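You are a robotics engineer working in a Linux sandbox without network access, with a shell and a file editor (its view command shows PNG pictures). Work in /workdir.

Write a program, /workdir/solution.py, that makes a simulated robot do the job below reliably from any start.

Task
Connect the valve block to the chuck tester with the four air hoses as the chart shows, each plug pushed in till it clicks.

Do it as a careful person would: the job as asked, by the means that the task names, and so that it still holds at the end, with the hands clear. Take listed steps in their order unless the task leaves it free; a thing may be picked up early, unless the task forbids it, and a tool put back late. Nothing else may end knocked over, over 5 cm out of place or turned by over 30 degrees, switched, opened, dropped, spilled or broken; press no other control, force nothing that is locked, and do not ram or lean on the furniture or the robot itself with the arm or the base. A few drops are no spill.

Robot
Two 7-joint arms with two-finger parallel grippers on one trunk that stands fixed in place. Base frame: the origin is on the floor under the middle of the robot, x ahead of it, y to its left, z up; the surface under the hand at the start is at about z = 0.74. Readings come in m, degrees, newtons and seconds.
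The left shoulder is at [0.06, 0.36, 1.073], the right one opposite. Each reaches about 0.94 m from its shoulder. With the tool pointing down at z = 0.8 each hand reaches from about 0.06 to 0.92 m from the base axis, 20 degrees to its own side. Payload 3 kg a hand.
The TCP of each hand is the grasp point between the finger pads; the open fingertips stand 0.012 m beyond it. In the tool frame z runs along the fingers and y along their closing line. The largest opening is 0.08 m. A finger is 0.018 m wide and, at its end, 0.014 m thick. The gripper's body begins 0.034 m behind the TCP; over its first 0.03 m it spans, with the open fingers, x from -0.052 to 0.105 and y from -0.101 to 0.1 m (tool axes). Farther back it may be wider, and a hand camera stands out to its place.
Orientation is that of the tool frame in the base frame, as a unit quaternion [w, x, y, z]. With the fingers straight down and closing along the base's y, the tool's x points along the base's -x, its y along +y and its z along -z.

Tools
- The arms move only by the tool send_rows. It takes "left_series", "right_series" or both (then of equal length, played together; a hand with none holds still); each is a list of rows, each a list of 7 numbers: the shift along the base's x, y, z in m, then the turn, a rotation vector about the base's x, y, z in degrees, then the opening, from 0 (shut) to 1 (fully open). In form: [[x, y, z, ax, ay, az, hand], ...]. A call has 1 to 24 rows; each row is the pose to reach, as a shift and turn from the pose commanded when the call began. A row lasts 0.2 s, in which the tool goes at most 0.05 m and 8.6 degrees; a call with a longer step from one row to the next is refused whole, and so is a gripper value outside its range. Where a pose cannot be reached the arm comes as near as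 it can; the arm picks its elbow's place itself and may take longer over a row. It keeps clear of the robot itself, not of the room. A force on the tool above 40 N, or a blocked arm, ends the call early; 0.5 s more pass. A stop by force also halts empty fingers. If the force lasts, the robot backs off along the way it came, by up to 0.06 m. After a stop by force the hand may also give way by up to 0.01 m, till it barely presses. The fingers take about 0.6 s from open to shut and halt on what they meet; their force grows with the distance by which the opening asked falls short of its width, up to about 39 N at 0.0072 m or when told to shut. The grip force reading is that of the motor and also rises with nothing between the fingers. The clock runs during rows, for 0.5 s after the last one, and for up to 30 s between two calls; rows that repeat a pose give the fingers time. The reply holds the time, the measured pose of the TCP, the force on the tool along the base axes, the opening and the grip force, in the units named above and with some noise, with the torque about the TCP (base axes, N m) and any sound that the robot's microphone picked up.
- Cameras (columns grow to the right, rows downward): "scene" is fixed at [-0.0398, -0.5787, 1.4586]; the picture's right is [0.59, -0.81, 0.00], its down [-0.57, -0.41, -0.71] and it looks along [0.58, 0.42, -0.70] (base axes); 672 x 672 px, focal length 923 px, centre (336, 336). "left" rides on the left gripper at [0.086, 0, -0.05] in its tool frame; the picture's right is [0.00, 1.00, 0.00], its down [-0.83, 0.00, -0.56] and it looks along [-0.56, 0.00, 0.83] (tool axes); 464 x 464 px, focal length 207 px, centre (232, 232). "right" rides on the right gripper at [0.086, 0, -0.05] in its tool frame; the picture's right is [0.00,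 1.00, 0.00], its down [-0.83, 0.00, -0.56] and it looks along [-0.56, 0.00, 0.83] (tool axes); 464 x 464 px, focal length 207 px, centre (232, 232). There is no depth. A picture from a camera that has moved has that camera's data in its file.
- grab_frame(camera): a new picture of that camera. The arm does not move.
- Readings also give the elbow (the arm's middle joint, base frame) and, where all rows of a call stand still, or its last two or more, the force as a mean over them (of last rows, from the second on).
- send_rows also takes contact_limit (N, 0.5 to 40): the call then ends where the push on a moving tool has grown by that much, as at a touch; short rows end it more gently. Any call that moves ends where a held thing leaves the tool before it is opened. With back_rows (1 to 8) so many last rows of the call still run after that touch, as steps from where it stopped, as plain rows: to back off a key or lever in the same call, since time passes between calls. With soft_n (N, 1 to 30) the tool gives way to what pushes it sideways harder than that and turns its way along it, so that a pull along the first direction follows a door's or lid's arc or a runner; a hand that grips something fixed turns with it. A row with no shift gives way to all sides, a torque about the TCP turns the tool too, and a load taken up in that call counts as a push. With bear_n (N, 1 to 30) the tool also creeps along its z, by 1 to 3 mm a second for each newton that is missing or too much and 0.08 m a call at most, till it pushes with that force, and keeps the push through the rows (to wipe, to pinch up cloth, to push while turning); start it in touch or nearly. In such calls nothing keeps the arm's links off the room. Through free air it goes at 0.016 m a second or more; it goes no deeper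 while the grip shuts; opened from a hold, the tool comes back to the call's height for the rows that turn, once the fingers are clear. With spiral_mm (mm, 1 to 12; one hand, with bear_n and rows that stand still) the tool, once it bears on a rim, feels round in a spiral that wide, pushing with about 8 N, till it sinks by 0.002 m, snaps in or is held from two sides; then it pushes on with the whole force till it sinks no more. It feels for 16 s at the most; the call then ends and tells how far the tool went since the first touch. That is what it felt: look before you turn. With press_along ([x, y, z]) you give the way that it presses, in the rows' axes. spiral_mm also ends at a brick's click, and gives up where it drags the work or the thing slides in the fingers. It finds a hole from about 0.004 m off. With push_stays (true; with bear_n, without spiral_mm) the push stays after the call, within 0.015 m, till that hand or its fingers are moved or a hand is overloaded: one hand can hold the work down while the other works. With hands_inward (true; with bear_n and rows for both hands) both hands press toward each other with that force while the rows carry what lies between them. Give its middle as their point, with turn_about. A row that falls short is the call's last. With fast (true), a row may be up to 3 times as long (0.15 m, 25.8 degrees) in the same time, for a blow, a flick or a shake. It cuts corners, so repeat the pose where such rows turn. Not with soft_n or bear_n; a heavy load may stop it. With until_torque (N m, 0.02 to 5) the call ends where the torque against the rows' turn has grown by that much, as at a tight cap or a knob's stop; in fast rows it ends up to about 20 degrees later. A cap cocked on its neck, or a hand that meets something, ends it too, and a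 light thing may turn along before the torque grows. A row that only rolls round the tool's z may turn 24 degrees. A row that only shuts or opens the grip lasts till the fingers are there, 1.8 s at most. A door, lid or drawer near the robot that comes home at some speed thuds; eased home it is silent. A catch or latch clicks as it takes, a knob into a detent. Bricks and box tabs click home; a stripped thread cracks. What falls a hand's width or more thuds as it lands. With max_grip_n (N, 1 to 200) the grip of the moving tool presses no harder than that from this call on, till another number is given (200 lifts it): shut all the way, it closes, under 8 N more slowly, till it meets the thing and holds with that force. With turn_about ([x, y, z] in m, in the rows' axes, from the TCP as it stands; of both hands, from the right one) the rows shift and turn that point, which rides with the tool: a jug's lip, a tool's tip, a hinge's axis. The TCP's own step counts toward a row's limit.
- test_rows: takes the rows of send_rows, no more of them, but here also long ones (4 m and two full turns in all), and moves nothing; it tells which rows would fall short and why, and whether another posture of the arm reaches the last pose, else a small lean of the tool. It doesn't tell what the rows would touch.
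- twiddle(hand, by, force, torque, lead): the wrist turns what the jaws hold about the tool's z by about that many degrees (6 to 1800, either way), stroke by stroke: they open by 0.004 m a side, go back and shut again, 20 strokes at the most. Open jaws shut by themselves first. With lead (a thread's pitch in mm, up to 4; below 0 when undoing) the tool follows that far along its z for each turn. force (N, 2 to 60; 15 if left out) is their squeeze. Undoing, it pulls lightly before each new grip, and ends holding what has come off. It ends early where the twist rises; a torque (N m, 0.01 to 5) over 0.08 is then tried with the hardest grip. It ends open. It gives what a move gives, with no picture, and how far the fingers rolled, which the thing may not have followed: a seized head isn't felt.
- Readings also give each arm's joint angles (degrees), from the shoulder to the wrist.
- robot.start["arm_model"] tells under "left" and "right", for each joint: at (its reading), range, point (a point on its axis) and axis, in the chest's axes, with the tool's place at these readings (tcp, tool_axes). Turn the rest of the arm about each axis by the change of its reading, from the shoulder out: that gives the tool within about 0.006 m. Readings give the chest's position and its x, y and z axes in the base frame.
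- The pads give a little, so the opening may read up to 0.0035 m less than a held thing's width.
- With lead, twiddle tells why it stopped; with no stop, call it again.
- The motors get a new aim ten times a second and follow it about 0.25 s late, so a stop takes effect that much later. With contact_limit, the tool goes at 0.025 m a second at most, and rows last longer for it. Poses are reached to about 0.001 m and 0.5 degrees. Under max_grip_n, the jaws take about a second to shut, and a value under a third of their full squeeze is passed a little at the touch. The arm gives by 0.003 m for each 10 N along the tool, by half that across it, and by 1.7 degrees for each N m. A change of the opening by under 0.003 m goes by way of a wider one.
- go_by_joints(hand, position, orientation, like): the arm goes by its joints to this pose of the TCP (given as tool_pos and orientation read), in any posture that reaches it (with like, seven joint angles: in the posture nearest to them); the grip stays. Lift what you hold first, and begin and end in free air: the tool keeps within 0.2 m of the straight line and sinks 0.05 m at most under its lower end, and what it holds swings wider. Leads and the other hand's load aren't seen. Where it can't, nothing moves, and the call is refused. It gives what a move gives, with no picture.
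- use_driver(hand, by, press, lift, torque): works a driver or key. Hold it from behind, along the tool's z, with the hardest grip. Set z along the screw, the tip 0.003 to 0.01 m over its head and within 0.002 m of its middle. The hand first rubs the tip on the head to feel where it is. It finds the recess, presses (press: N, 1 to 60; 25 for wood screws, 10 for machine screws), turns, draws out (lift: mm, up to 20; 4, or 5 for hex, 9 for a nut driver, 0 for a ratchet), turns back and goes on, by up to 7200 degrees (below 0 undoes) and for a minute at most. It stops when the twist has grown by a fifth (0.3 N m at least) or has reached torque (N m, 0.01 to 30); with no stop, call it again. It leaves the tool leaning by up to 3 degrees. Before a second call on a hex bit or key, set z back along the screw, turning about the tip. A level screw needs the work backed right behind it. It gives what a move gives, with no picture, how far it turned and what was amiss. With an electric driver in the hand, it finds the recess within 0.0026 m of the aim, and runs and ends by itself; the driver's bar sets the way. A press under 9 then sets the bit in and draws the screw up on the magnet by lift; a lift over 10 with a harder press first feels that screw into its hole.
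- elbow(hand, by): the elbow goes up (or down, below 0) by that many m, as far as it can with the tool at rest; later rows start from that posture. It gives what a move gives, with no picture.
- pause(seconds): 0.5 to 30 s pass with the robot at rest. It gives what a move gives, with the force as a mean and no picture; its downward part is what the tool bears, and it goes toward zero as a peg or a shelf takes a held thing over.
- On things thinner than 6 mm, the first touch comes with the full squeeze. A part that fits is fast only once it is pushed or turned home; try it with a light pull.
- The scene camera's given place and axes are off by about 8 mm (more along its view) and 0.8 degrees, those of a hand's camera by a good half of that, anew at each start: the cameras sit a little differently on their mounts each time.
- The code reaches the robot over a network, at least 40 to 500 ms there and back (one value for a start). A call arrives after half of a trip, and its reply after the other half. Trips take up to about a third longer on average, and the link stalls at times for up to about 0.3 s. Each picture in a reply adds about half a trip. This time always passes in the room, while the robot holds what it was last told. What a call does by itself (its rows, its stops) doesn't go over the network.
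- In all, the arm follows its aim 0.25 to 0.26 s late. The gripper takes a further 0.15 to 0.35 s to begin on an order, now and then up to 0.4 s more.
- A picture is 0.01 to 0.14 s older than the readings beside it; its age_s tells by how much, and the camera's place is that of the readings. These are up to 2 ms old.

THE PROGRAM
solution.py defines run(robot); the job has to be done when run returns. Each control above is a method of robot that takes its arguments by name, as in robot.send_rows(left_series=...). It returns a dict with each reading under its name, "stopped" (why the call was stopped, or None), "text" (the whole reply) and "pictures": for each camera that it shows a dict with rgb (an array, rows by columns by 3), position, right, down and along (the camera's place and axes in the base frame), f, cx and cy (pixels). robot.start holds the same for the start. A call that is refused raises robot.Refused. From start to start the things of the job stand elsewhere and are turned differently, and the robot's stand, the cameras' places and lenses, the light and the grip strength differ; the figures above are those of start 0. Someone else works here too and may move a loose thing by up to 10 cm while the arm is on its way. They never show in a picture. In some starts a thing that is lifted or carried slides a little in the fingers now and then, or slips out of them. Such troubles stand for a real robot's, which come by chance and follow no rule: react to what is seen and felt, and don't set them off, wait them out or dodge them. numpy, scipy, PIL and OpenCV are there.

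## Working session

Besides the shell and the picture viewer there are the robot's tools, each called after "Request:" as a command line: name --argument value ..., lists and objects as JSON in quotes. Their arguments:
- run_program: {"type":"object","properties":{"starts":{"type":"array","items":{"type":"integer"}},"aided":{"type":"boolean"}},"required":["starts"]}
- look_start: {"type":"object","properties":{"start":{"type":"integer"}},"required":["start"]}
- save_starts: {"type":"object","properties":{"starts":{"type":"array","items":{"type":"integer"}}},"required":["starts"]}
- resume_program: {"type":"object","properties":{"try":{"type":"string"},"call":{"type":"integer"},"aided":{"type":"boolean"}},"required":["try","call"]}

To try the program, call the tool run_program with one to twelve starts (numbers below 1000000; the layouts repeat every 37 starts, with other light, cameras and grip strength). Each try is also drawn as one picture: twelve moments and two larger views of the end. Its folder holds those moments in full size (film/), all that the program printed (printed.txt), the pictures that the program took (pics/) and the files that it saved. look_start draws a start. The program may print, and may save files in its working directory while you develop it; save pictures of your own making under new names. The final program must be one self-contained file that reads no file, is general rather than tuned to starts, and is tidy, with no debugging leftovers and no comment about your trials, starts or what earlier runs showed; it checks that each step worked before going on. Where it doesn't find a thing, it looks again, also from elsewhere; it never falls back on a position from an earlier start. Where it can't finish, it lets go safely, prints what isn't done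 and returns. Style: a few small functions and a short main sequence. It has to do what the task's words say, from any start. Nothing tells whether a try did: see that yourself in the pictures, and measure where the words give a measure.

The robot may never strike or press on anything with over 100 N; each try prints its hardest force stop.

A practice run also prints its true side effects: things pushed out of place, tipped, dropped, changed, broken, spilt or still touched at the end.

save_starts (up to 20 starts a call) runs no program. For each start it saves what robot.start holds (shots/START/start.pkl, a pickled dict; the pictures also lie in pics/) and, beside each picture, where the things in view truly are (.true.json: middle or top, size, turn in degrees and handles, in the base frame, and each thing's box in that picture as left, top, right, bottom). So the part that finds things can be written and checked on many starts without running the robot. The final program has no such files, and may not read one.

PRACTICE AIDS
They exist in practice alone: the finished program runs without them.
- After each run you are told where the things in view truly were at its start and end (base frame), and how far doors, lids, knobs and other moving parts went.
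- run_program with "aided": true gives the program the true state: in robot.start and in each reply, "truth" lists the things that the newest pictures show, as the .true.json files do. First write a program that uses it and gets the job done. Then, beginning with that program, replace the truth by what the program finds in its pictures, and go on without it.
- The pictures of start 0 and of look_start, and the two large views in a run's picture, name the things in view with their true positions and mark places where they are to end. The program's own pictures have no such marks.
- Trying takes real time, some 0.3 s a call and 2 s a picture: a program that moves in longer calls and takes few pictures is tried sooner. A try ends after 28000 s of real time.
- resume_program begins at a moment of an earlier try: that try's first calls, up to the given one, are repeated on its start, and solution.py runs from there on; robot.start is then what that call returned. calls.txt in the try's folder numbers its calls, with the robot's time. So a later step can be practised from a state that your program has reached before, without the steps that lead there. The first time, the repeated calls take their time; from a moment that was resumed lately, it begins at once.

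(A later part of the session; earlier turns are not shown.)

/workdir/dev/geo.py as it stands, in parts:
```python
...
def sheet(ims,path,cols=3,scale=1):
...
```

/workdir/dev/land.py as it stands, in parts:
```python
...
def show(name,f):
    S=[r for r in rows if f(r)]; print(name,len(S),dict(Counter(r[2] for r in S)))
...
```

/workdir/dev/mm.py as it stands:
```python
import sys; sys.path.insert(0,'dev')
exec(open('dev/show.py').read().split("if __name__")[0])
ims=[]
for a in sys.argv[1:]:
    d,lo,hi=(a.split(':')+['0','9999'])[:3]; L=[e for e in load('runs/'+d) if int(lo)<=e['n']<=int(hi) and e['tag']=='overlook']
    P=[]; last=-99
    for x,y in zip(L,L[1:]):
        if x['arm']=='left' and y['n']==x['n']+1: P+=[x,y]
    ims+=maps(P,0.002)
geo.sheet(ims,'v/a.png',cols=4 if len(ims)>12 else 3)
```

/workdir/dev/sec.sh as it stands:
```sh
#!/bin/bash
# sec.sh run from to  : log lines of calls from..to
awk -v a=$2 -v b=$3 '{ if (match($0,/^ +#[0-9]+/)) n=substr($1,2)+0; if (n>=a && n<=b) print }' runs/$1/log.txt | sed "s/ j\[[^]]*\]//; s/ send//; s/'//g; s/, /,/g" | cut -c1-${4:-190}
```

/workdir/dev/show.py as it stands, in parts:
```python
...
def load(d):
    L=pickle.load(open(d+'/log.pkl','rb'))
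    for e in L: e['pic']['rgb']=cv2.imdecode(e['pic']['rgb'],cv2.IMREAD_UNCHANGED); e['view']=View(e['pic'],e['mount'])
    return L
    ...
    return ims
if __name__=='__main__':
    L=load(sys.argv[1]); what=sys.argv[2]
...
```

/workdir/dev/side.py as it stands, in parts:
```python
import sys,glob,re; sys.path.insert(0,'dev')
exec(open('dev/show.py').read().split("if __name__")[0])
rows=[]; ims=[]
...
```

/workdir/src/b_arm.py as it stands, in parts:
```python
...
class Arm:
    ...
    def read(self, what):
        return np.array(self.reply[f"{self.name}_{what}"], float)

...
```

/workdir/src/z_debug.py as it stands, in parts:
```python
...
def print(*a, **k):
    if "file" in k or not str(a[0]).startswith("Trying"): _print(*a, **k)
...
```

View /workdir/v/b.png

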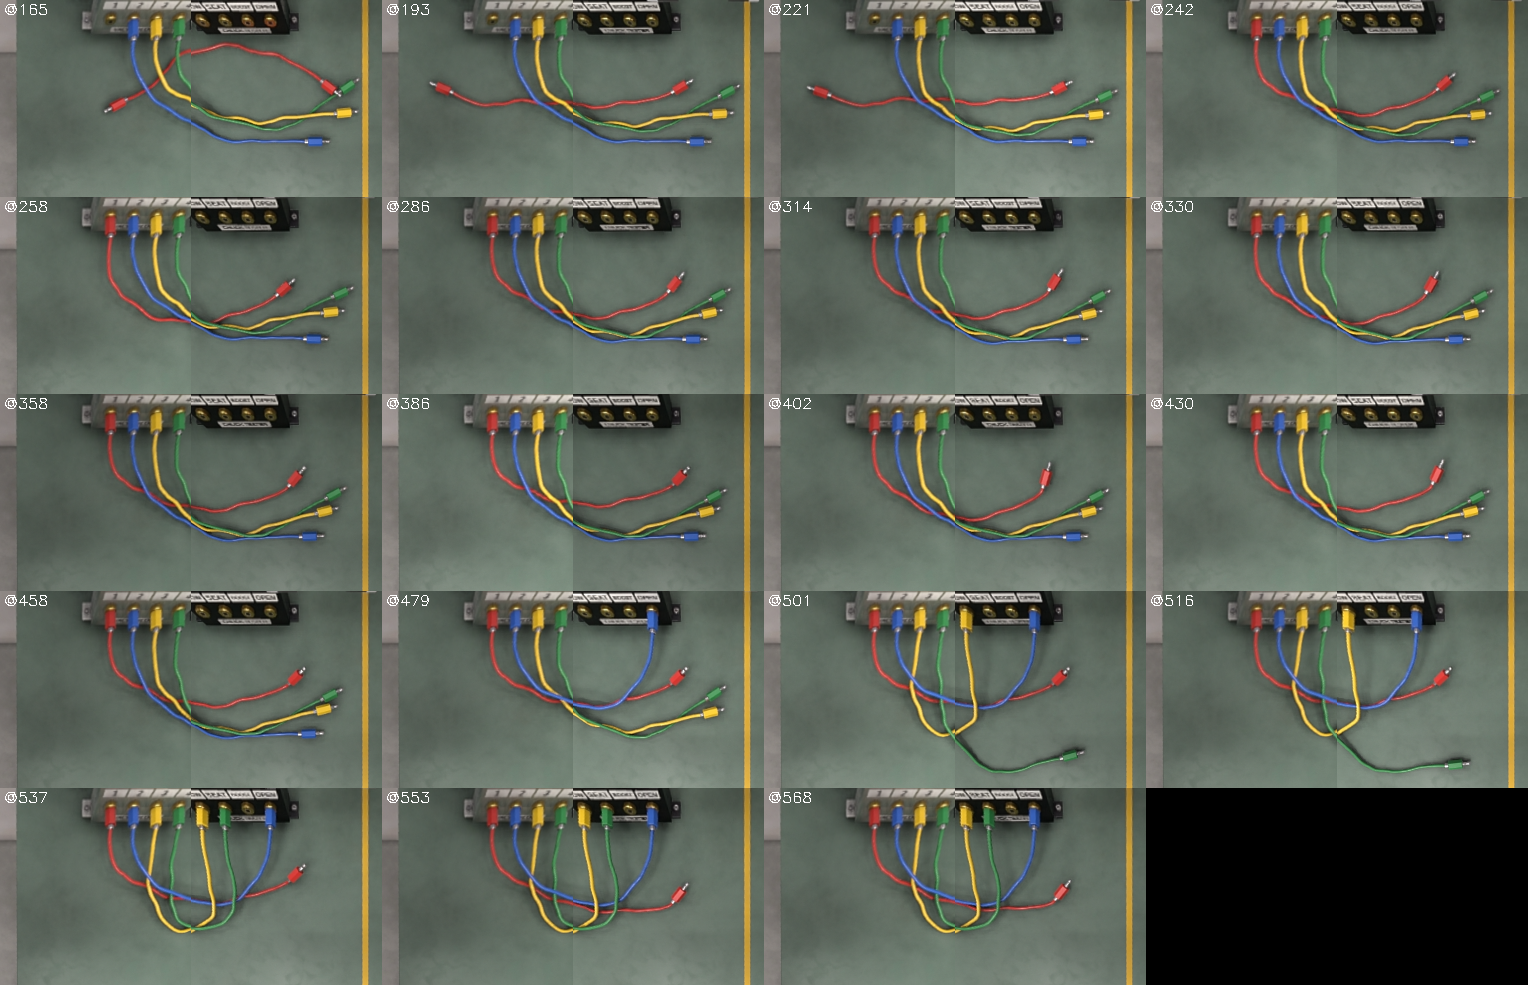

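```bash
cd /workdir; cat src/t_tilt.py | head -60; python - <<'E'
import sys; sys.path.insert(0,'dev')
exec(open('dev/show.py').read().split("if __name__")[0])
ims=[]
for e in load('runs/038_start306'):
    if e['tag']=='pick_up':
        im=cv2.resize(e['pic']['rgb'][180:320,162:302],None,fx=2.2,fy=2.2,interpolation=cv2.INTER_CUBIC); cv2.putText(im,f"{e['info'].get('colour')} {e['arm']}@{e['n']}",(3,14),0,.5,(255,255,255)); ims.append(im)
geo.sheet(ims,'v/a.png',cols=5)
E
grep -n "held\|pick_up @\|check_hold" runs/038_start306/log.txt
```

```text
_plan = plan_grip
def trial(arm, bench, plug, delta, dz, mode):
    global plan_grip
    lean = 37 if delta > 0 else 20
    plan_grip = lambda bench, name, plug, *a: grip_at(plug, _plan(bench, name, plug).angles[0], lean)
    try: held = pick_up(arm, bench, plug)
    finally: plan_grip = _plan
    port = bench.port(plug.colour, arm.name)
    tip = held + 0.03 * arm.rot.inv().apply(towards(arm.heading))
    arm.go(arm.aim + 0.05 * UP, (arm.heading, lean - delta, 0), step=0.015)
    held = tip + arm.rot.inv().apply(dz * UP - 0.03 * towards(arm.heading))
    w = arm.read("width")
    carry(arm, bench, port, held)
    arm.go(port.at(-TIP_AHEAD - 0.004) - arm.rot.apply(held) + 0.5 * (arm.aim - arm.pos))
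    tip = held + 0.03 * arm.rot.inv().apply(towards(arm.heading))
    out = []
    def rep(tag):
        arm.resync()
        e = port.local(arm.pos + arm.rot.apply(tip)) * 1000
        out.append(f"{tag}[{e[0]:.0f},{e[1]:.0f},{e[2]:.0f}]" + ("SNAP" if "snap" in str(arm.reply.get("heard")) else ""))
        return "SNAP" in out[-1]
    def push(f):
        arm.stay(bear_n=f, spiral_mm=6, press_along=towards(port.heading).tolist()); return rep(f"p{f}")
    ok = push(22)
    for k in range(2):
        if ok: break
        if mode == "tilt" and port.local(arm.pos + arm.rot.apply(tip))[0] < 0.005:
            ang = (arm.heading, arm.lean + 12, 0)
            arm.move(arm.pos + arm.rot.apply(tip) - attitude(*ang).apply(tip), ang, step=0.002); rep("t")
        ok = push(30)
    print(delta, dz, mode, w, *out)
    arm.go(arm.aim - 0.03 * towards(port.heading), step=0.004)
    arm.go(arm.aim + 0.01 * UP, (arm.heading, lean, 0))

def run(robot):
    arms = {name: Arm(robot, name) for name in SIDE}
    bench = Bench(); survey(arms, bench)
    for delta, dz in ((17, 0.0045), (17, 0), (22, 0.0045), (10, 0.004), (-15, -0.004), (-22, 0)):
        for mode in ("plain", "tilt"):
            plugs = overlook(arms, bench)
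            end = min((e for e in plugs if plan_grip(bench, e[1], plugs[e]) and e[0] != "blue"), key=lambda e: effort(bench, plugs, e))
            arm = arms[end[1]]
            try: trial(arm, bench, plugs[end], delta, dz, mode)
            except Trouble as t: print(delta, dz, mode, t)
            if arm.holds():
                with suppress(Trouble): lay_aside(arm, bench, end[0])
            let_go(arm); park(arm, bench)
107:pick_up @83 left red [-142.9, 249.3] h112 s0.95
116:   held [2.8, -0.0, 9.7]
132:pick_up @102 left yellow [-169.0, 180.0] h104 s0.88
142:   held [2.7, -0.0, 10.2]
150:   #117 t258.2 send l n1 pos[649.3, 80.0, 793.8] e[20.6, -0.5, 0.1] F[-0.9, 0.5, 0.3] M[-0.01, -0.02, -0.05] w0.0173 j[9, 40, 15, 110, -54, 20, -111] {'bear_n': 22, 'spiral_mm': 6, 'press_along': [0.9999918200423824, 0.00404473093339029, 0.0]} snap stopped in row 1 (left hand): it sank and bears again, or is held from
161:pick_up @124 left green [-187.2, 139.0] h73 s0.95
170:   held [2.2, -0.0, 9.5]
178:   #138 t307.3 send l n1 pos[649.8, 40.0, 793.2] e[20.6, -0.4, 0.3] F[-0.6, 0.9, -0.5] M[-0.04, 0.0, 0.04] w0.0172 j[6, 44, 23, 105, -59, 26, -107] {'bear_n': 22, 'spiral_mm': 6, 'press_along': [0.9999918200423824, 0.00404473093339029, 0.0]} snap stopped in row 1 (left hand): it sank and bears again, or is held from
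188:pick_up @145 left blue [-253.8, 157.4] h98 s0.94
197:   held [2.9, 0.0, 10.0]
205:   #159 t355.9 send l n1 pos[649.3, 120.1, 793.2] e[20.7, -0.8, 0.1] F[0.1, -0.8, -1.0] M[-0.04, -0.03, 0.0] w0.0173 j[-4, 41, 24, 113, -64, 22, -108] {'bear_n': 22, 'spiral_mm': 6, 'press_along': [0.9999918200423824, 0.00404473093339029, 0.0]} snap stopped in row 1 (left hand): it sank and bears again, or is held from
219:pick_up @166 right red [-102.7, -274.7] h231 s0.94
228:   held [2.2, 0.0, 10.7]
236:   #180 t408.7 send r n1 pos[642.7, -135.4, 795.3] e[12.7, 4.0, 1.0] F[-2.0, -0.8, -0.1] M[0.03, -0.01, -0.02] w0.0171 j[-5, 39, 23, 115, -67, 20, -107] {'bear_n': 22, 'spiral_mm': 6, 'press_along': [0.9999918200423824, 0.00404473093339029, 0.0]}  stopped in row 1 (right hand): it sank and bears again, or is held fro
237:   #181 t418.0 send r n1 pos[655.1, -139.5, 785.8] e[12.4, -4.1, -9.5] F[-1.3, -0.7, 1.9] M[0.04, 0.04, -0.01] w0.0153 j[-5, 41, 22, 113, -66, 20, -108] {'bear_n': 30, 'spiral_mm': 6, 'press_along': [0.9999918200423824, 0.00404473093339029, 0.0]}  stopped in row 1 (right hand): it sank and bears again, or is held fro
261:pick_up @194 right red [-103.2, -213.6] h299 s0.93
270:   held [3.8, 0.0, 8.8]
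278:   #208 t486.7 send r n1 pos[642.4, -135.3, 794.1] e[13.1, 5.0, 1.2] F[-3.1, 0.1, -0.3] M[0.01, -0.02, -0.03] w0.0171 j[-3, 38, 21, 116, -67, 18, -106] {'bear_n': 22, 'spiral_mm': 6, 'press_along': [0.9999918200423824, 0.00404473093339029, 0.0]}  stopped in row 1 (right hand): it sank and bears again, or is held fro
279:   #209 t495.7 send r n1 pos[650.2, -130.8, 790.1] e[7.8, 4.5, -4.0] F[-2.7, -0.2, 0.3] M[0.01, -0.04, 0.0] w0.0154 j[-3, 40, 21, 114, -66, 19, -108] {'bear_n': 30, 'spiral_mm': 6, 'press_along': [0.9999918200423824, 0.00404473093339029, 0.0]}  stopped in row 1 (right hand): it sank and bears again, or is held fro
301:pick_up @222 left red [-112.0, 267.0] h69 s0.94
310:   held [3.0, -0.0, 9.1]
318:   #236 t558.7 send l n1 pos[649.3, 160.3, 792.4] e[21.3, -0.3, 0.1] F[0.4, -0.5, -0.5] M[0.03, 0.02, 0.02] w0.0174 j[-10, 40, 26, 115, -67, 21, -110] {'bear_n': 22, 'spiral_mm': 6, 'press_along': [0.9999918200423824, 0.00404473093339029, 0.0]} snap stopped in row 1 (left hand): it sank and bears again, or is held from
354:pick_up @259 right red [-112.3, -184.7] h310 s0.95
363:   held [3.7, 0.0, 9.1]
371:   #273 t651.7 send r n1 pos[642.3, -136.3, 793.7] e[12.8, 4.3, 0.3] F[-0.2, -0.6, -1.0] M[0.0, -0.01, -0.03] w0.017 j[-2, 38, 19, 116, -66, 17, -107] {'bear_n': 22, 'spiral_mm': 6, 'press_along': [0.9999918200423824, 0.00404473093339029, 0.0]}  stopped in row 1 (right hand): it sank and bears again, or is held fro
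372:   #274 t669.6 send r n1 pos[653.1, -138.5, 786.9] e[10.8, -2.2, -6.8] F[-2.7, -0.8, 0.2] M[-0.01, 0.0, -0.01] w0.0156 j[-2, 40, 19, 113, -65, 18, -110] {'bear_n': 30, 'spiral_mm': 6, 'press_along': [0.9999918200423824, 0.00404473093339029, 0.0]}  stopped in row 1 (right hand): it sank and bears again, or is held fro
395:pick_up @287 right red [-102.7, -201.7] h320 s0.94
404:   held [3.7, 0.0, 10.1]
413:   #302 t762.5 send r n1 pos[657.5, -128.9, 791.6] e[12.9, 9.3, 4.5] F[-1.0, 1.1, 0.9] M[-0.01, -0.04, 0.0] w0.0155 j[-2, 40, 20, 113, -59, 17, -113] {'bear_n': 30, 'spiral_mm': 6, 'press_along': [0.9999918200423824, 0.00404473093339029, 0.0]}  stopped in row 1 (right hand): it sank and bears again, or is held fro
458:pick_up @331 right red [-103.3, -186.8] h330 s0.94
467:   held [4.4, 0.0, 9.0]
499:pick_up @359 right red [-97.7, -207.3] h319 s0.93
508:   held [3.6, -0.0, 9.2]
516:   #373 t975.7 send r n1 pos[648.9, -137.6, 779.9] e[19.8, 2.7, -13.8] F[-1.8, -1.1, -0.6] M[0.03, -0.04, -0.01] w0.0154 j[4, 40, 12, 114, -67, 14, -103] {'bear_n': 22, 'spiral_mm': 6, 'press_along': [0.9999918200423824, 0.00404473093339029, 0.0]}  stopped in row 1 (right hand): it sank and bears again, or is held fro
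517:   #374 t985.7 send r n1 pos[660.7, -139.8, 773.2] e[11.8, -2.2, -6.7] F[-2.9, -1.6, 0.4] M[0.04, 0.07, 0.0] w0.0152 j[9, 41, 6, 111, -76, 9, -93] {'bear_n': 30, 'spiral_mm': 6, 'press_along': [0.9999918200423824, 0.00404473093339029, 0.0]}  stopped in row 1 (right hand): it sank and bears again, or is held fro
562:pick_up @403 right red [-95.6, -180.9] h342 s0.91
571:   held [3.4, 0.0, 8.4]
580:   #418 t1117.8 send r n1 pos[657.4, -142.0, 791.3] e[8.5, -2.2, 4.8] F[-3.5, -0.8, 1.7] M[0.01, -0.04, 0.0] w0.0156 j[5, 38, 13, 114, -57, 18, -114] {'bear_n': 30, 'spiral_mm': 6, 'press_along': [0.9999918200423824, 0.00404473093339029, 0.0]}  stopped in row 1 (right hand): it sank and bears again, or is held fro
603:pick_up @431 right red [-89.5, -198.7] h333 s0.92
612:   held [3.6, 0.0, 9.0]
620:   #445 t1190.3 send r n1 pos[655.9, -140.3, 791.8] e[26.5, 0.3, -1.5] F[-3.7, -0.1, 2.5] M[0.0, -0.03, -0.03] w0.0155 j[9, 38, 8, 114, -66, 12, -104] {'bear_n': 22, 'spiral_mm': 6, 'press_along': [0.9999918200423824, 0.00404473093339029, 0.0]}  stopped in row 1 (right hand): it sank and bears again, or is held fro
643:pick_up @459 right blue [-213.6, -234.0] h272 s0.95
652:   held [3.6, 0.0, 9.3]
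660:   #473 t1263.9 send r n1 pos[648.2, -179.6, 792.3] e[18.9, 0.9, -1.2] F[-0.2, 0.4, -0.4] M[0.03, 0.0, 0.0] w0.0172 j[-1, 36, 14, 118, -59, 13, -115] {'bear_n': 22, 'spiral_mm': 6, 'press_along': [0.9999918200423824, 0.00404473093339029, 0.0]} snap stopped in row 1 (right hand): it sank and bears again, or is held fro
672:pick_up @480 right yellow [-171.3, -274.0] h283 s0.94
682:   held [3.0, -0.0, 10.5]
690:   #495 t1315.0 send r n1 pos[648.4, -59.8, 793.0] e[19.4, -0.1, -0.7] F[-0.1, -0.2, -1.2] M[0.0, 0.0, 0.03] w0.0172 j[-1, 44, 28, 107, -65, 28, -106] {'bear_n': 22, 'spiral_mm': 6, 'press_along': [0.9999918200423824, 0.00404473093339029, 0.0]} snap stopped in row 1 (right hand): it sank and bears again, or is held fro
701:pick_up @502 right green [-257.2, -228.4] h285 s0.92
710:   held [2.4, 0.0, 9.4]
712:!! check_hold: the plug slipped out of the fingers
723:pick_up @517 right green [-275.0, -235.0] h275 s0.94
732:   held [2.8, -0.0, 9.8]
740:   #531 t1396.4 send r n1 pos[649.4, -99.8, 793.2] e[19.4, 0.2, -0.4] F[-0.6, 0.0, -2.0] M[0.01, 0.04, 0.0] w0.0172 j[-9, 44, 32, 110, -70, 28, -105] {'bear_n': 22, 'spiral_mm': 6, 'press_along': [0.9999918200423824, 0.00404473093339029, 0.0]} snap stopped in row 1 (right hand): it sank and bears again, or is held fro
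770:pick_up @554 right red [-142.0, -210.0] h319 s0.92
779:   held [3.9, 0.0, 9.6]
781:!! check_hold: the plug slipped out of the fingers
790:SUMMARY ~yL J ~rR J ~rL J rL [rL] yL+20 gL bL | rR (22:13,1) (30:12,-9) !push_in@181 rR (22:13,1) (30:8,-4) !push_in@209 rL ^rR rR (22:13,0) (30:11,-7) !push_in@274 rR (22:16,-7) (30:13,4) !push_in@302 ^rR rR (22:17,-7) (30:10,10) !push_in@346 rR (22:20,-14) (30:12,-7) !push_in@374 ^rR rR (22:20,-6) (30:8,5) !push_in@418 rR (22:26,-1) (30:1,2) F@446 bR yR+40 gR !check_hold@511 gR ^rR rR !check_hold@563
```

View /workdir/v/a.png

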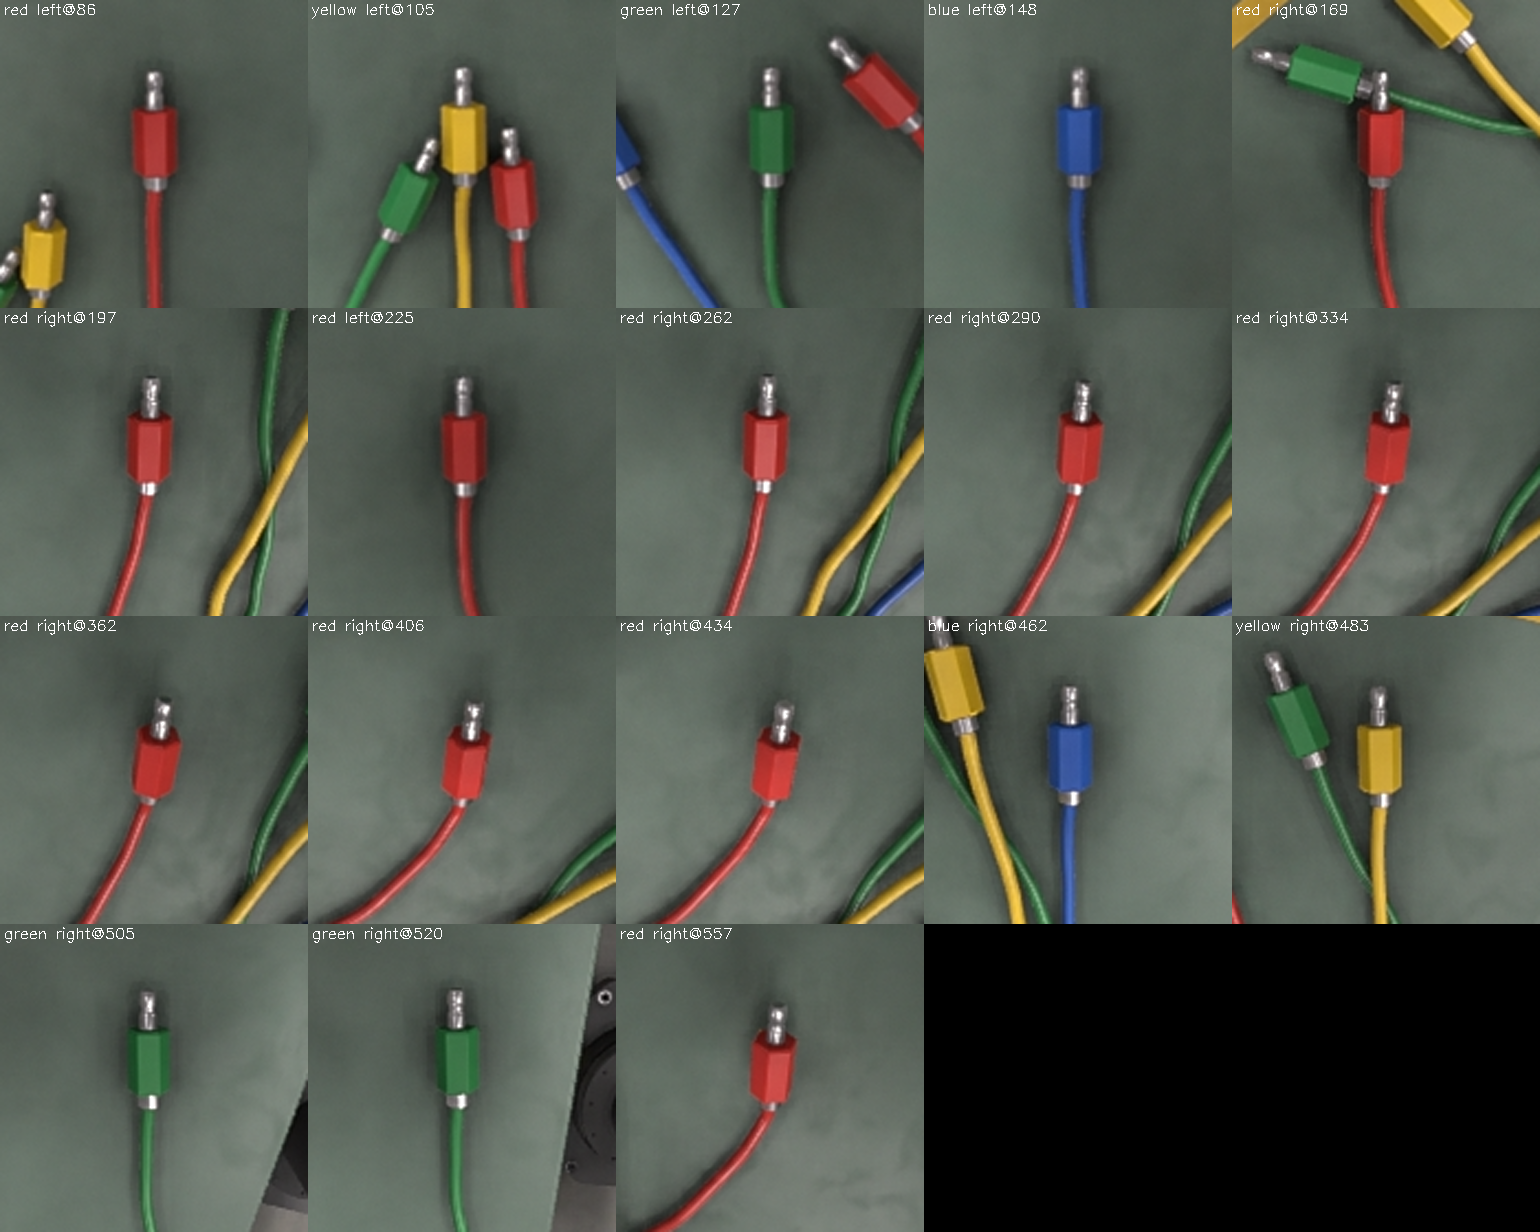

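```bash
cd /workdir; python dev/mm.py 038_start324:90:330; grep -A1 "^overlook" runs/038_start324/log.txt | cut -c1-220 | sed -n 8,40p; python - <<'E'
import glob,json
for f in sorted(glob.glob('shots/*/pics/*scene*.true.json'), key=lambda f:int(f.split('/')[1])):
    j=json.load(open(f)); T=j if isinstance(j,list) else j.get('things',j)
    if isinstance(T,dict): T=[dict(v,name=k) for k,v in T.items()]
    hi=[(t['name'][:3],t['middle']) for t in T if 'plug' in t.get('name','') and t['middle'][2]>0.7495]
    if hi: print(f.split('/')[1],hi)
E
```

```text
    rL[-168, 163]h90s0.97 rR[-176, -319]h271s0.95 bL[-289, 194]h95s0.96 bR[-249, -288]h273s0.95 yL[-129, 262]h99s0.95 yR[-156, -214]h268s0.93 gL[-182, 114]h96s0.94 gR[-95, -351]h296s0.90
--
overlook @87  
    rL[-125, 101]h41s0.90 rR[-173, -344]h283s0.94 bL[-289, 193]h94s0.96 bR[-249, -288]h273s0.95 yL[-129, 261]h98s0.95 yR[-156, -214]h268s0.94 gL[-182, 113]h93s0.91 gR[-95, -351]h296s0.90
--
overlook @108  
    rL[-164, 46]h46s0.91 rR[-160, -381]h301s0.94 bL[-288, 192]h91s0.97 bR[-251, -287]h282s0.94 yR[-104, -306]h281s0.93 gL[-180, 107]h89s0.92 gR[-109, -368]h290s0.90
--
overlook @129  
    rL[-160, 51]h48s0.89 rR[-159, -382]h303s0.95 bR[-287, -214]h254s0.92 yR[-105, -306]h280s0.94 gL[-180, 107]h89s0.92 gR[-109, -367]h290s0.90
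--
overlook @153  
    rL[-161, 44]h36s0.96 rR[-161, -381]h301s0.94 bR[-286, -209]h255s0.93 gL[-180, 104]h89s0.93 gR[-120, -376]h281s0.81
--
overlook @176  
    rL[-166, 70]h53s0.74 rR[-162, -381]h299s0.94 bR[-286, -207]h255s0.93 gL[-180, 114]h87s0.93
--
overlook @199  
   #202 t473.9 send l n3 pos[372.8, 178.8, 999.1] e[2.4, -2.0, -0.9] F[-0.5, -0.4, 0.2] M[0.03, 0.01, -0.01] w0.0238 j[6, -24, 22, 152, 15, 61, 17]   
--
overlook @235  
   #238 t557.1 send l n3 pos[372.3, 181.4, 998.8] e[1.9, 0.6, -1.2] F[0.6, -0.8, 0.7] M[0.03, 0.0, 0.0] w0.0244 j[4, -24, 24, 152, 16, 61, 16]   
--
overlook @257  
   #260 t593.3 send l n3 pos[371.1, 179.8, 998.1] e[0.7, -1.0, -1.9] F[-0.7, 0.3, -0.4] M[-0.02, 0.01, -0.03] w0.0244 j[3, -25, 24, 152, 16, 61, 16]   
--
overlook @279  
   #282 t629.4 send l n3 pos[370.7, 179.0, 1001.5] e[0.3, -1.8, 1.5] F[-0.4, 0.0, 0.4] M[0.0, -0.01, -0.01] w0.0244 j[3, -25, 25, 151, 17, 62, 16]   
--
overlook @301  
   #304 t664.4 send l n3 pos[374.1, 180.3, 997.6] e[3.7, -0.5, -2.4] F[0.9, 0.4, 0.4] M[0.01, 0.0, -0.01] w0.0244 j[2, -24, 26, 151, 17, 61, 15]   
--
overlook @327  Traceback (most recent call last):
  File "<stdin>", line 5, in <module>
KeyError: 'middle'
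```

View /workdir/v/a.png

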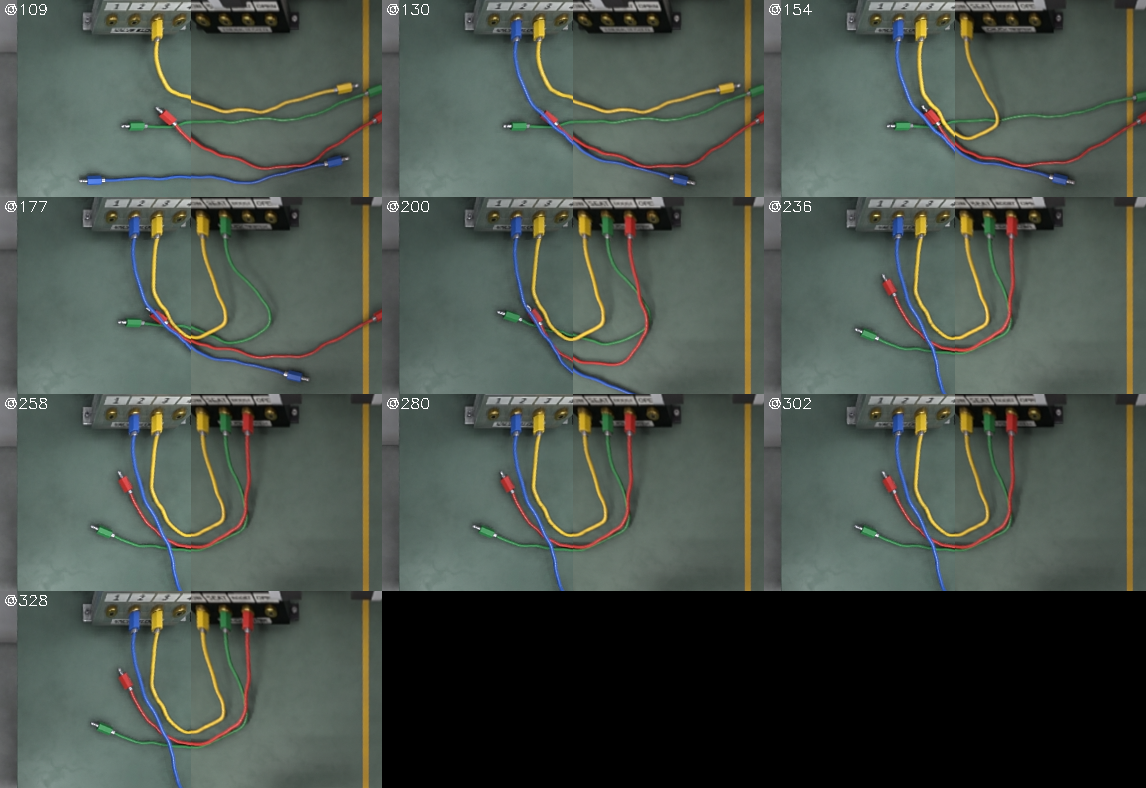

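```bash
cd /workdir; head -c 900 $(ls shots/1/pics/*scene*.true.json); ls shots | wc -l; dev/sec.sh 038_start324 176 200 170
```

```text
{"time_s": 0.0, "things": [{"name": "red air hose", "centre": [0.542, 0.041, 0.744], "corners": [[0.523, 0.261, 0.748], [0.562, -0.179, 0.748], [0.562, -0.179, 0.748], [0.523, 0.261, 0.748]], "top_z": 0.748, "box": [204, 271, 400, 459]}, {"name": "red hose plug", "centre": [0.52, 0.286, 0.748], "size": [0.016, 0.018, 0.051], "yaw": -162.0, "tilt": 90, "foot_top_z": [0.74, 0.756], "box": [172, 455, 207, 488]}, {"name": "red hose plug", "centre": [0.564, -0.203, 0.748], "size": [0.016, 0.018, 0.051], "yaw": -158.0, "tilt": 90, "foot_top_z": [0.74, 0.756], "box": [396, 255, 417, 275]}, {"name": "blue air hose", "centre": [0.326, -0.037, 0.744], "corners": [[0.3, 0.183, 0.748], [0.352, -0.256, 0.748], [0.352, -0.256, 0.748], [0.3, 0.183, 0.748]], "top_z": 0.748, "box": [400, 300, 549, 515]}, {"name": "blue hose plug", "centre": [0.297, 0.207, 0.748], "size": [0.016, 0.018, 0.051], "yaw": -1637
   #176 t414.7 r n1 pos[439.3,-419.5,999.9] e[-0.2,-0.2,-0.1] F[-0.8,0.4,-0.7] M[-0.01,0.01,0.03] w0.024   
overlook @176  
    rL[-166,70]h53s0.74 rR[-162,-381]h299s0.94 bR[-286,-207]h255s0.93 gL[-180,114]h87s0.93
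   effort (red,left) 6.77
   effort (red,right) 0.74
   effort (blue,right) 1.31
   effort (green,left) 1.74
connect @178 right red [-162.3,-381.3] h299 s0.94
pick_up @178 right red [-162.3,-381.3] h299 s0.94
   #179 t422.4 r n18 pos[402.8,-533.6,856.1] e[-1.3,1.7,-0.1] F[0.4,-0.4,-0.4] M[0.03,0.04,-0.03] w0.0803   
   #180 t423.5 r n1 pos[402.8,-533.6,856.0] e[-1.3,1.7,-0.2] F[0.1,0.2,-0.1] M[0.04,0.01,0.01] w0.0803   
   landing 0.0 0
   #182 t426.2 r n1 pos[402.0,-531.2,829.6] e[-0.2,1.0,-1.6] F[-0.5,0.2,0.5] M[0.01,-0.05,-0.01] w0.0234   
   #183 t427.8 r n2 pos[402.6,-531.7,782.1] e[0.4,0.5,-0.1] F[-0.1,-0.2,0.2] M[-0.01,-0.03,0.04] w0.0234   
   #184 t429.0 r n1 pos[402.5,-531.6,781.8] e[0.3,0.6,-0.4] F[0.6,-0.3,-0.4] M[0.03,-0.01,0.04] w0.0234   
   #185 t431.7 r n9 pos[402.3,-532.2,755.4] e[0.2,0.4,-0.9] F[-0.6,-0.4,-0.3] M[-0.02,-0.01,0.03] w0.0234 {contact_limit: 5}  
   #186 t433.5 r n3 pos[402.3,-532.2,755.4] e[0.2,0.4,-0.9] F[0.1,1.0,0.2] M[-0.03,0.02,0.02] w0.0173   
   held [3.1,0.0,9.0]
   #187 t435.3 r n4 pos[399.9,-531.3,802.0] e[-2.2,1.3,0.7] F[0.2,0.0,-0.4] M[0.01,0.03,0.04] w0.0173   
carry @187 right 
   #188 t438.9 r n13 pos[460.7,-288.4,800.6] e[0.9,1.1,-0.0] F[-0.4,-0.6,-1.0] M[-0.01,0.0,0.02] w0.0173   
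   #189 t440.6 r n4 pos[518.9,-288.2,797.3] e[0.1,1.4,0.3] F[0.4,0.4,0.8] M[-0.02,0.02,-0.02] w0.0173   
   #190 t441.8 r n1 pos[518.9,-288.3,797.2] e[0.1,1.3,0.2] F[0.8,-0.2,0.7] M[-0.02,0.02,-0.01] w0.0173   
push_in @190 right 
   #191 t443.1 r n1 pos[529.8,-288.3,793.0] e[0.1,1.9,0.1] F[1.2,1.1,0.5] M[0.0,0.01,0.03] w0.0173   
   #192 t447.7 r n1 pos[548.4,-289.5,792.7] e[18.7,0.7,-0.2] F[-1.8,-0.6,-0.6] M[0.03,0.0,0.05] w0.0172 {bear_n: 22,spiral_mm: 6,press_along: [0.9999989230128447,-0.00146
   #193 t449.7 r n3 pos[548.4,-289.5,792.7] e[0.0,0.0,0.0] F[-0.4,-0.2,-0.3] M[-0.04,0.03,0.0] w0.024   
   #194 t453.8 r n15 pos[526.3,-290.1,859.4] e[0.3,-0.9,-0.6] F[0.5,-0.6,0.2] M[0.02,-0.04,0.0] w0.024 {contact_limit: 5}  
   #195 t459.2 r n22 pos[526.4,-288.0,969.6] e[0.4,1.2,-0.4] F[-0.4,0.1,0.5] M[-0.01,0.0,0.02] w0.024 {contact_limit: 5}  
   #196 t462.8 r n13 pos[484.0,-354.8,985.0] e[1.2,-0.6,-0.0] F[-0.6,-0.4,0.6] M[0.0,0.01,0.01] w0.024   
   #197 t466.4 r n13 pos[440.5,-418.5,1000.1] e[1.0,0.8,0.1] F[0.2,-0.1,-0.2] M[0.01,0.03,-0.01] w0.024   
   #198 t468.8 go_b r n0 pos[439.9,-419.6,1000.1] e[0.4,-0.3,0.1] F[-0.2,-0.7,0.5] M[-0.01,-0.02,-0.01] w0.024 {hand: right,position: [0.4395482441547959,-0.4192694583950
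   #199 t470.0 r n1 pos[439.8,-419.4,999.6] e[0.3,-0.1,-0.4] F[0.4,-0.1,-0.1] M[-0.02,-0.03,0.02] w0.024   
overlook @199  
```

```bash
cd /workdir; dev/sec.sh 038_start324 246 258 200;  dev/sec.sh 038_start324 486 535 200 | grep -v "^   #.*w0.024 *$" | head -70; python - <<'E'
import glob,json
for f in sorted(glob.glob('shots/*/pics/*scene*.true.json'), key=lambda f:int(f.split('/')[1])):
    T=json.load(open(f))['things']
    hi=[(t['name'][:3],t['centre'],t['tilt']) for t in T if 'plug' in t.get('name','') and (t['centre'][2]>0.7495 or abs(t['tilt']-90)>3)]
    if hi: print(f.split('/')[1],hi)
E
```

```text
   #246 t570.6 l n4 pos[441.0,100.1,999.1] e[0.7,-0.6,-0.9] F[0.0,1.0,-0.1] M[0.02,-0.02,0.01] w0.0244   
   #247 t573.2 r n4 pos[490.7,-318.9,1003.5] e[1.0,0.4,3.5] F[0.0,-0.4,-0.6] M[0.02,0.01,0.02] w0.024   
   #249 t575.9 r n4 pos[437.7,-419.8,1001.0] e[-1.8,-0.5,1.0] F[0.1,0.7,0.3] M[-0.04,-0.01,0.01] w0.024   
   #250 t578.2 l n4 pos[469.8,200.9,998.7] e[-0.7,0.2,-1.3] F[0.2,0.6,-0.6] M[-0.01,0.02,0.01] w0.0244   
   #252 t581.4 l n4 pos[439.7,100.4,999.5] e[-0.6,-0.3,-0.5] F[-0.8,-0.2,0.8] M[-0.01,-0.01,0.03] w0.0244   
   #253 t583.2 r n4 pos[467.6,-521.6,1000.4] e[-1.8,-2.3,0.4] F[-0.5,1.0,0.0] M[0.02,0.02,0.02] w0.024   
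   #255 t585.7 r n4 pos[436.0,-420.6,1002.2] e[-3.5,-1.3,2.2] F[0.1,-0.5,0.5] M[0.02,0.03,-0.01] w0.024   
    rL[-108,130]h28s0.94 gL[-204,172]h66s0.95 bR[-330,0]h0.0s0.00
   effort (red,left) 1.41
   effort (green,left) 1.93
draw_out @255 right blue [-330.0,-0.0] h0.0 s0.00
!! draw_out: no part of the blue hose lies free
   #256 t588.6 r n3 pos[436.6,-421.1,1002.5] e[-2.9,-1.8,2.5] F[-1.2,-0.7,-0.1] M[0.0,-0.01,0.06] w0.024   
   #257 t589.8 r n1 pos[436.6,-421.1,1002.5] e[-2.9,-1.8,2.5] F[-0.3,-0.2,0.3] M[0.01,0.0,0.02] w0.024   
overlook @257  
   #487 t1041.0 l n4 pos[439.8,101.3,1000.0] e[-0.5,0.6,-0.0] F[0.7,-0.4,0.2] M[0.0,0.02,0.01] w0.0239   
    bR[-330,36]h0.0s0.00
draw_out @490 right blue [-330.0,36.0] h0.0 s0.00
   #491 t1049.6 r n10 pos[316.0,-105.9,857.1] e[-4.0,3.1,0.9] F[-0.5,-0.2,0.6] M[0.02,0.0,0.03] w0.0281   
   #492 t1051.2 r n2 pos[316.3,-107.3,783.2] e[-3.7,1.7,1.0] F[-0.1,0.5,0.0] M[-0.03,0.0,0.02] w0.0281   
   #493 t1052.5 r n1 pos[316.3,-107.3,783.3] e[-3.7,1.7,1.1] F[-0.5,-0.2,-0.6] M[0.01,0.01,-0.01] w0.0281   
   #494 t1055.6 r n9 pos[319.5,-108.2,760.8] e[-2.3,1.6,5.2] F[-0.7,-1.1,2.1] M[-0.06,0.01,-0.03] w0.0282 {contact_limit: 5}  stopped in row 9 (right hand): the force on the tool changed by as muc
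   #495 t1057.5 r n3 pos[319.2,-108.5,760.5] e[-0.3,-0.3,-0.3] F[-0.9,-0.5,1.7] M[-0.02,0.01,0.0] w0.0   
!! draw_out: the fingers did not get the hose
   #496 t1059.5 r n3 pos[319.3,-108.4,760.8] e[-0.2,-0.2,0.0] F[0.4,-0.3,1.7] M[0.0,0.02,-0.04] w0.0238   
   #497 t1065.0 r n22 pos[354.6,-110.5,859.8] e[-1.3,-1.8,-0.2] F[-0.3,-0.1,-0.1] M[-0.03,0.03,-0.02] w0.0238 {contact_limit: 5}  
   #498 t1070.3 r n22 pos[355.7,-108.9,970.4] e[-0.2,-0.2,0.4] F[-0.1,0.7,-0.5] M[0.01,0.0,0.02] w0.0238 {contact_limit: 5}  
   #499 t1073.3 r n9 pos[436.9,-421.1,998.4] e[-2.6,-1.8,-1.6] F[-0.5,-0.8,0.4] M[0.01,-0.01,0.01] w0.0238   
overlook @499  
   #502 t1076.8 l n3 pos[370.2,182.7,999.6] e[-0.2,1.9,-0.4] F[1.4,0.7,-0.1] M[0.01,0.04,-0.01] w0.0239   
   #504 t1079.0 l n3 pos[441.7,103.4,999.3] e[1.4,2.7,-0.7] F[-0.3,0.5,-0.5] M[-0.04,-0.03,0.02] w0.0239   
   #505 t1080.6 r n3 pos[367.8,-500.8,1002.0] e[-1.6,-1.6,2.0] F[-0.1,-0.3,-0.7] M[-0.01,0.0,-0.04] w0.0238   
   #507 t1083.6 r n3 pos[437.5,-420.9,1002.9] e[-2.0,-1.6,2.9] F[0.1,-0.5,-0.7] M[0.01,0.01,0.03] w0.0238   
    bR[-28,103]h11s0.64
rake @507 right blue [-28.4,103.5] h11 s0.64
   #508 t1087.5 r n10 pos[431.7,-47.4,871.0] e[-1.8,0.1,0.6] F[-0.2,0.6,0.6] M[0.01,0.0,0.0] w0.0797   
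   #509 t1089.8 r n2 pos[431.1,-47.5,794.7] e[-2.4,0.0,-1.7] F[0.6,0.6,1.1] M[0.0,-0.03,-0.01] w0.0797   
   #510 t1091.0 r n1 pos[431.2,-47.4,794.7] e[-2.3,0.1,-1.7] F[0.1,0.0,0.4] M[0.0,0.01,0.01] w0.0797   
   #511 t1094.0 r n9 pos[434.6,-48.7,774.4] e[-0.1,-1.1,3.1] F[1.4,0.1,3.6] M[-0.13,-0.05,0.04] w0.0796 {contact_limit: 5}  stopped in row 9 (right hand): the force on the tool changed by as muc
   #512 t1096.2 r n9 pos[417.9,-46.8,776.5] e[45.2,1.8,2.1] F[2.0,-0.1,2.6] M[-0.06,-0.08,0.11] w0.0796 {contact_limit: 10}  stopped in row 5 (right hand): the force on the tool changed by as muc
   #513 t1100.7 r n18 pos[393.7,-70.1,859.1] e[-0.7,-0.1,-0.9] F[-0.5,0.0,-0.5] M[-0.02,0.01,-0.01] w0.0797 {contact_limit: 5}  
   #514 t1106.2 r n22 pos[393.7,-70.2,969.6] e[-0.7,-0.2,-0.4] F[-0.5,0.3,-0.2] M[0.03,0.01,0.03] w0.0797 {contact_limit: 5}  
   #515 t1109.0 r n9 pos[437.5,-417.7,996.7] e[-2.0,1.6,-3.3] F[0.2,-0.1,0.1] M[-0.04,0.01,0.01] w0.0797   
overlook @515  
   #518 t1112.5 l n3 pos[369.6,182.7,998.2] e[-0.8,1.9,-1.8] F[-0.1,-0.2,-0.4] M[0.03,-0.02,-0.02] w0.0239   
   #520 t1115.0 l n3 pos[442.9,103.4,999.8] e[2.6,2.7,-0.2] F[0.6,-0.3,0.9] M[-0.02,0.02,0.02] w0.0239   
   #521 t1116.6 r n3 pos[367.7,-500.6,996.3] e[-1.7,-1.4,-3.7] F[-0.5,0.1,-1.2] M[0.01,0.0,0.03] w0.0797   
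   #523 t1119.7 r n3 pos[435.8,-421.6,997.7] e[-3.7,-2.3,-2.3] F[-1.1,0.0,0.0] M[-0.01,0.03,0.02] w0.0797   
    bR[-26,102]h9s0.62
draw_out @523 right blue [-26.2,102.4] h9 s0.62
   #524 t1125.2 r n13 pos[387.9,-265.2,927.3] e[0.2,-0.0,-0.8] F[-0.6,-0.1,-0.1] M[-0.04,-0.05,0.05] w0.0286   
   #525 t1128.8 r n13 pos[335.4,-111.3,856.8] e[-0.5,-0.3,0.6] F[0.4,0.4,1.0] M[0.0,-0.01,-0.01] w0.0286   
   #526 t1130.3 r n2 pos[336.6,-111.4,781.3] e[0.7,-0.4,-0.9] F[-0.5,0.1,0.4] M[-0.03,-0.05,0.0] w0.0286   
   #527 t1131.4 r n1 pos[336.9,-111.7,781.0] e[1.0,-0.7,-1.2] F[0.1,-0.3,0.5] M[0.03,0.01,-0.01] w0.0286   
   #528 t1134.4 r n9 pos[335.6,-110.1,760.4] e[0.2,0.6,3.7] F[0.3,0.0,3.7] M[-0.06,0.0,0.0] w0.0286 {contact_limit: 5}  stopped in row 9 (right hand): the force on the tool changed by as muc
   #529 t1136.4 r n3 pos[334.7,-111.1,760.8] e[-0.9,-1.0,0.4] F[-0.4,-0.3,0.7] M[-0.03,0.02,0.01] w0.0   
!! draw_out: the fingers did not get the hose
   #530 t1138.3 r n3 pos[335.0,-110.6,760.9] e[-0.6,-0.5,0.5] F[0.6,0.7,2.1] M[-0.05,-0.02,0.01] w0.0241   
   #531 t1144.3 r n21 pos[302.5,-110.9,860.1] e[-0.9,-1.1,0.1] F[-0.9,-0.5,0.1] M[-0.04,0.04,-0.01] w0.0238 {contact_limit: 5}  
   #532 t1149.9 r n23 pos[298.3,-110.5,970.6] e[-1.2,-0.7,0.6] F[0.6,-0.2,-0.7] M[-0.02,0.0,-0.02] w0.0238 {contact_limit: 5}  
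   #533 t1153.5 r n13 pos[368.3,-264.7,985.9] e[-1.2,-0.2,0.9] F[-0.3,0.5,0.4] M[0.0,-0.01,0.0] w0.0238   
   #534 t1157.0 r n13 pos[438.6,-420.9,1001.5] e[-0.9,-1.6,1.5] F[-0.4,0.0,1.1] M[-0.01,0.0,0.01] w0.0238   
overlook @534  
4 [('red', [0.545, 0.153, 0.754], 91)]
5 [('red', [0.603, 0.016, 0.748], 86), ('blu', [0.419, 0.091, 0.748], 86)]
10 [('yel', [0.51, -0.307, 0.749], 85)]
11 [('red', [0.397, 0.15, 0.749], 86), ('yel', [0.533, -0.149, 0.749], 86)]
16 [('red', [0.501, -0.234, 0.749], 86)]
17 [('yel', [0.506, -0.272, 0.749], 86)]
29 [('red', [0.503, -0.23, 0.749], 86)]
33 [('gre', [0.513, -0.32, 0.751], 88)]
```

```bash
cd /workdir; for s in 300 303 309 312 315 321 330 332; do echo == $s; grep -n "^!! \(pick_up\|draw_out\|rake\)" -B3 runs/038_start$s/log.txt | grep -v "^--" | sed "s/ j\[[^]]*\]//; s/ send//; s/'//g; s/, /,/g" | awk '/!!/{print prev; print} {prev=$0}' | cut -c1-130 | sed 's/^[0-9]*[-:] *//' | paste - - | cut -c1-200; done; python dev/mm.py 038_start300:148:300 038_start321:150:280
```

```text
== 300
landing 1.2 0	!! pick_up: other hoses lie too close to the plug
landing 1.26 0	!! pick_up: other hoses lie too close to the plug
#181 t386.1 l n3 pos[432.7,357.7,755.8] e[0.3,-0.6,-0.2] F[0.0,0.9,0.1] M[0.01,-0.02,0.0] w0.028   	!! pick_up: the fingers did not get the plug
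landing 1.84 10	!! pick_up: other hoses lie too close to the plug
landing 1.84 10	!! pick_up: other hoses lie too close to the plug
landing 1.7 -15	!! pick_up: other hoses lie too close to the plug
landing 1.63 -15	!! pick_up: other hoses lie too close to the plug
#257 t584.1 r n3 pos[518.2,-50.8,769.5] e[-0.7,-0.4,-0.5] F[1.1,0.6,1.4] M[0.0,-0.04,0.0] w0.0001   	!! draw_out: the fingers did not get the hose
landing 1.84 -15	!! pick_up: other hoses lie too close to the plug
landing 1.83 -15	!! pick_up: other hoses lie too close to the plug
#288 t653.2 l n3 pos[432.5,372.0,755.4] e[0.6,-0.1,-0.5] F[0.1,0.3,-0.2] M[0.05,-0.03,0.0] w0.028   	!! pick_up: the fingers did not get the plug
== 303
landing 2.39 0	!! pick_up: other hoses lie too close to the plug
landing 2.24 0	!! pick_up: other hoses lie too close to the plug
== 309
#146 t321.9 l n1 pos[463.3,26.3,855.7] e[0.4,-0.3,-0.5] F[-0.4,-0.2,-0.3] M[0.02,0.02,-0.02] w0.0798   	!! pick_up: the plug is not to be had where it lay
#154 t340.9 l n1 pos[462.3,26.9,856.4] e[-0.4,-0.2,0.2] F[0.2,0.5,-0.7] M[0.02,-0.02,0.02] w0.0798   	!! pick_up: the plug is not to be had where it lay
== 312
#278 t574.4 r n3 pos[489.9,-199.3,779.2] e[-3.9,-0.2,-3.0] F[-5.8,-0.5,0.8] M[0.03,0.07,0.14] w0.0274   	!! pick_up: the fingers did not get the plug
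landing 1.69 0	!! pick_up: other hoses lie too close to the plug
== 315
landing 1.23 -10	!! pick_up: other hoses lie too close to the plug
landing 1.25 -10	!! pick_up: other hoses lie too close to the plug
#218 t461.1 r n13 pos[418.6,-72.2,861.6] e[0.8,-11.9,5.4] F[1.1,-0.5,-0.5] M[-0.01,-0.05,-0.01] w0.0284   	!! draw_out: the right hand stopped short of [ 0.418 -0.06   0.856]
== 321
#164 t310.7 l n3 pos[513.3,312.3,755.6] e[0.3,2.2,1.0] F[1.0,-0.1,-0.2] M[-0.01,-0.03,-0.02] w0.0281   	!! pick_up: the fingers did not get the plug
#179 t342.6 l n3 pos[514.6,312.7,755.9] e[-0.8,0.9,1.0] F[0.0,-0.4,0.6] M[-0.02,-0.01,0.0] w0.0282   	!! pick_up: the fingers did not get the plug
landing 1.22 -5	!! pick_up: other hoses lie too close to the plug
draw_out @224 right red [-54.8,-194.5] h247 s0.89	!! draw_out: no part of the red hose lies free
draw_out @240 right red [-50.6,-195.6] h250 s0.90	!! draw_out: no part of the red hose lies free
draw_out @256 right red [-54.2,-194.4] h248 s0.89	!! draw_out: no part of the red hose lies free
#385 t803.7 r n3 pos[497.8,-240.0,781.1] e[1.7,2.8,1.4] F[-0.1,0.8,0.4] M[-0.01,0.0,-0.04] w0.0482   	!! pick_up: the fingers did not get the plug
== 330
#168 t346.8 l n1 pos[464.7,76.1,856.2] e[0.1,-1.1,-0.6] F[-0.4,0.2,-1.1] M[0.04,0.02,0.0] w0.0798   	!! pick_up: the plug is not to be had where it lay
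landing 1.75 0	!! pick_up: other hoses lie too close to the plug
== 332
#197 t420.5 r n3 pos[433.4,-143.9,761.6] e[-0.1,0.0,0.5] F[3.2,0.8,3.0] M[0.06,-0.05,0.01] w0.0001   	!! draw_out: the fingers did not get the hose
#220 t480.7 r n3 pos[435.1,-149.8,761.9] e[-0.3,0.7,1.1] F[2.5,0.1,2.3] M[0.07,-0.11,-0.01] w0.0001   	!! draw_out: the fingers did not get the hose
#243 t541.2 r n3 pos[439.0,-155.7,761.2] e[0.7,0.8,0.3] F[3.6,0.2,3.2] M[0.07,-0.11,-0.01] w0.0002   	!! draw_out: the fingers did not get the hose
```

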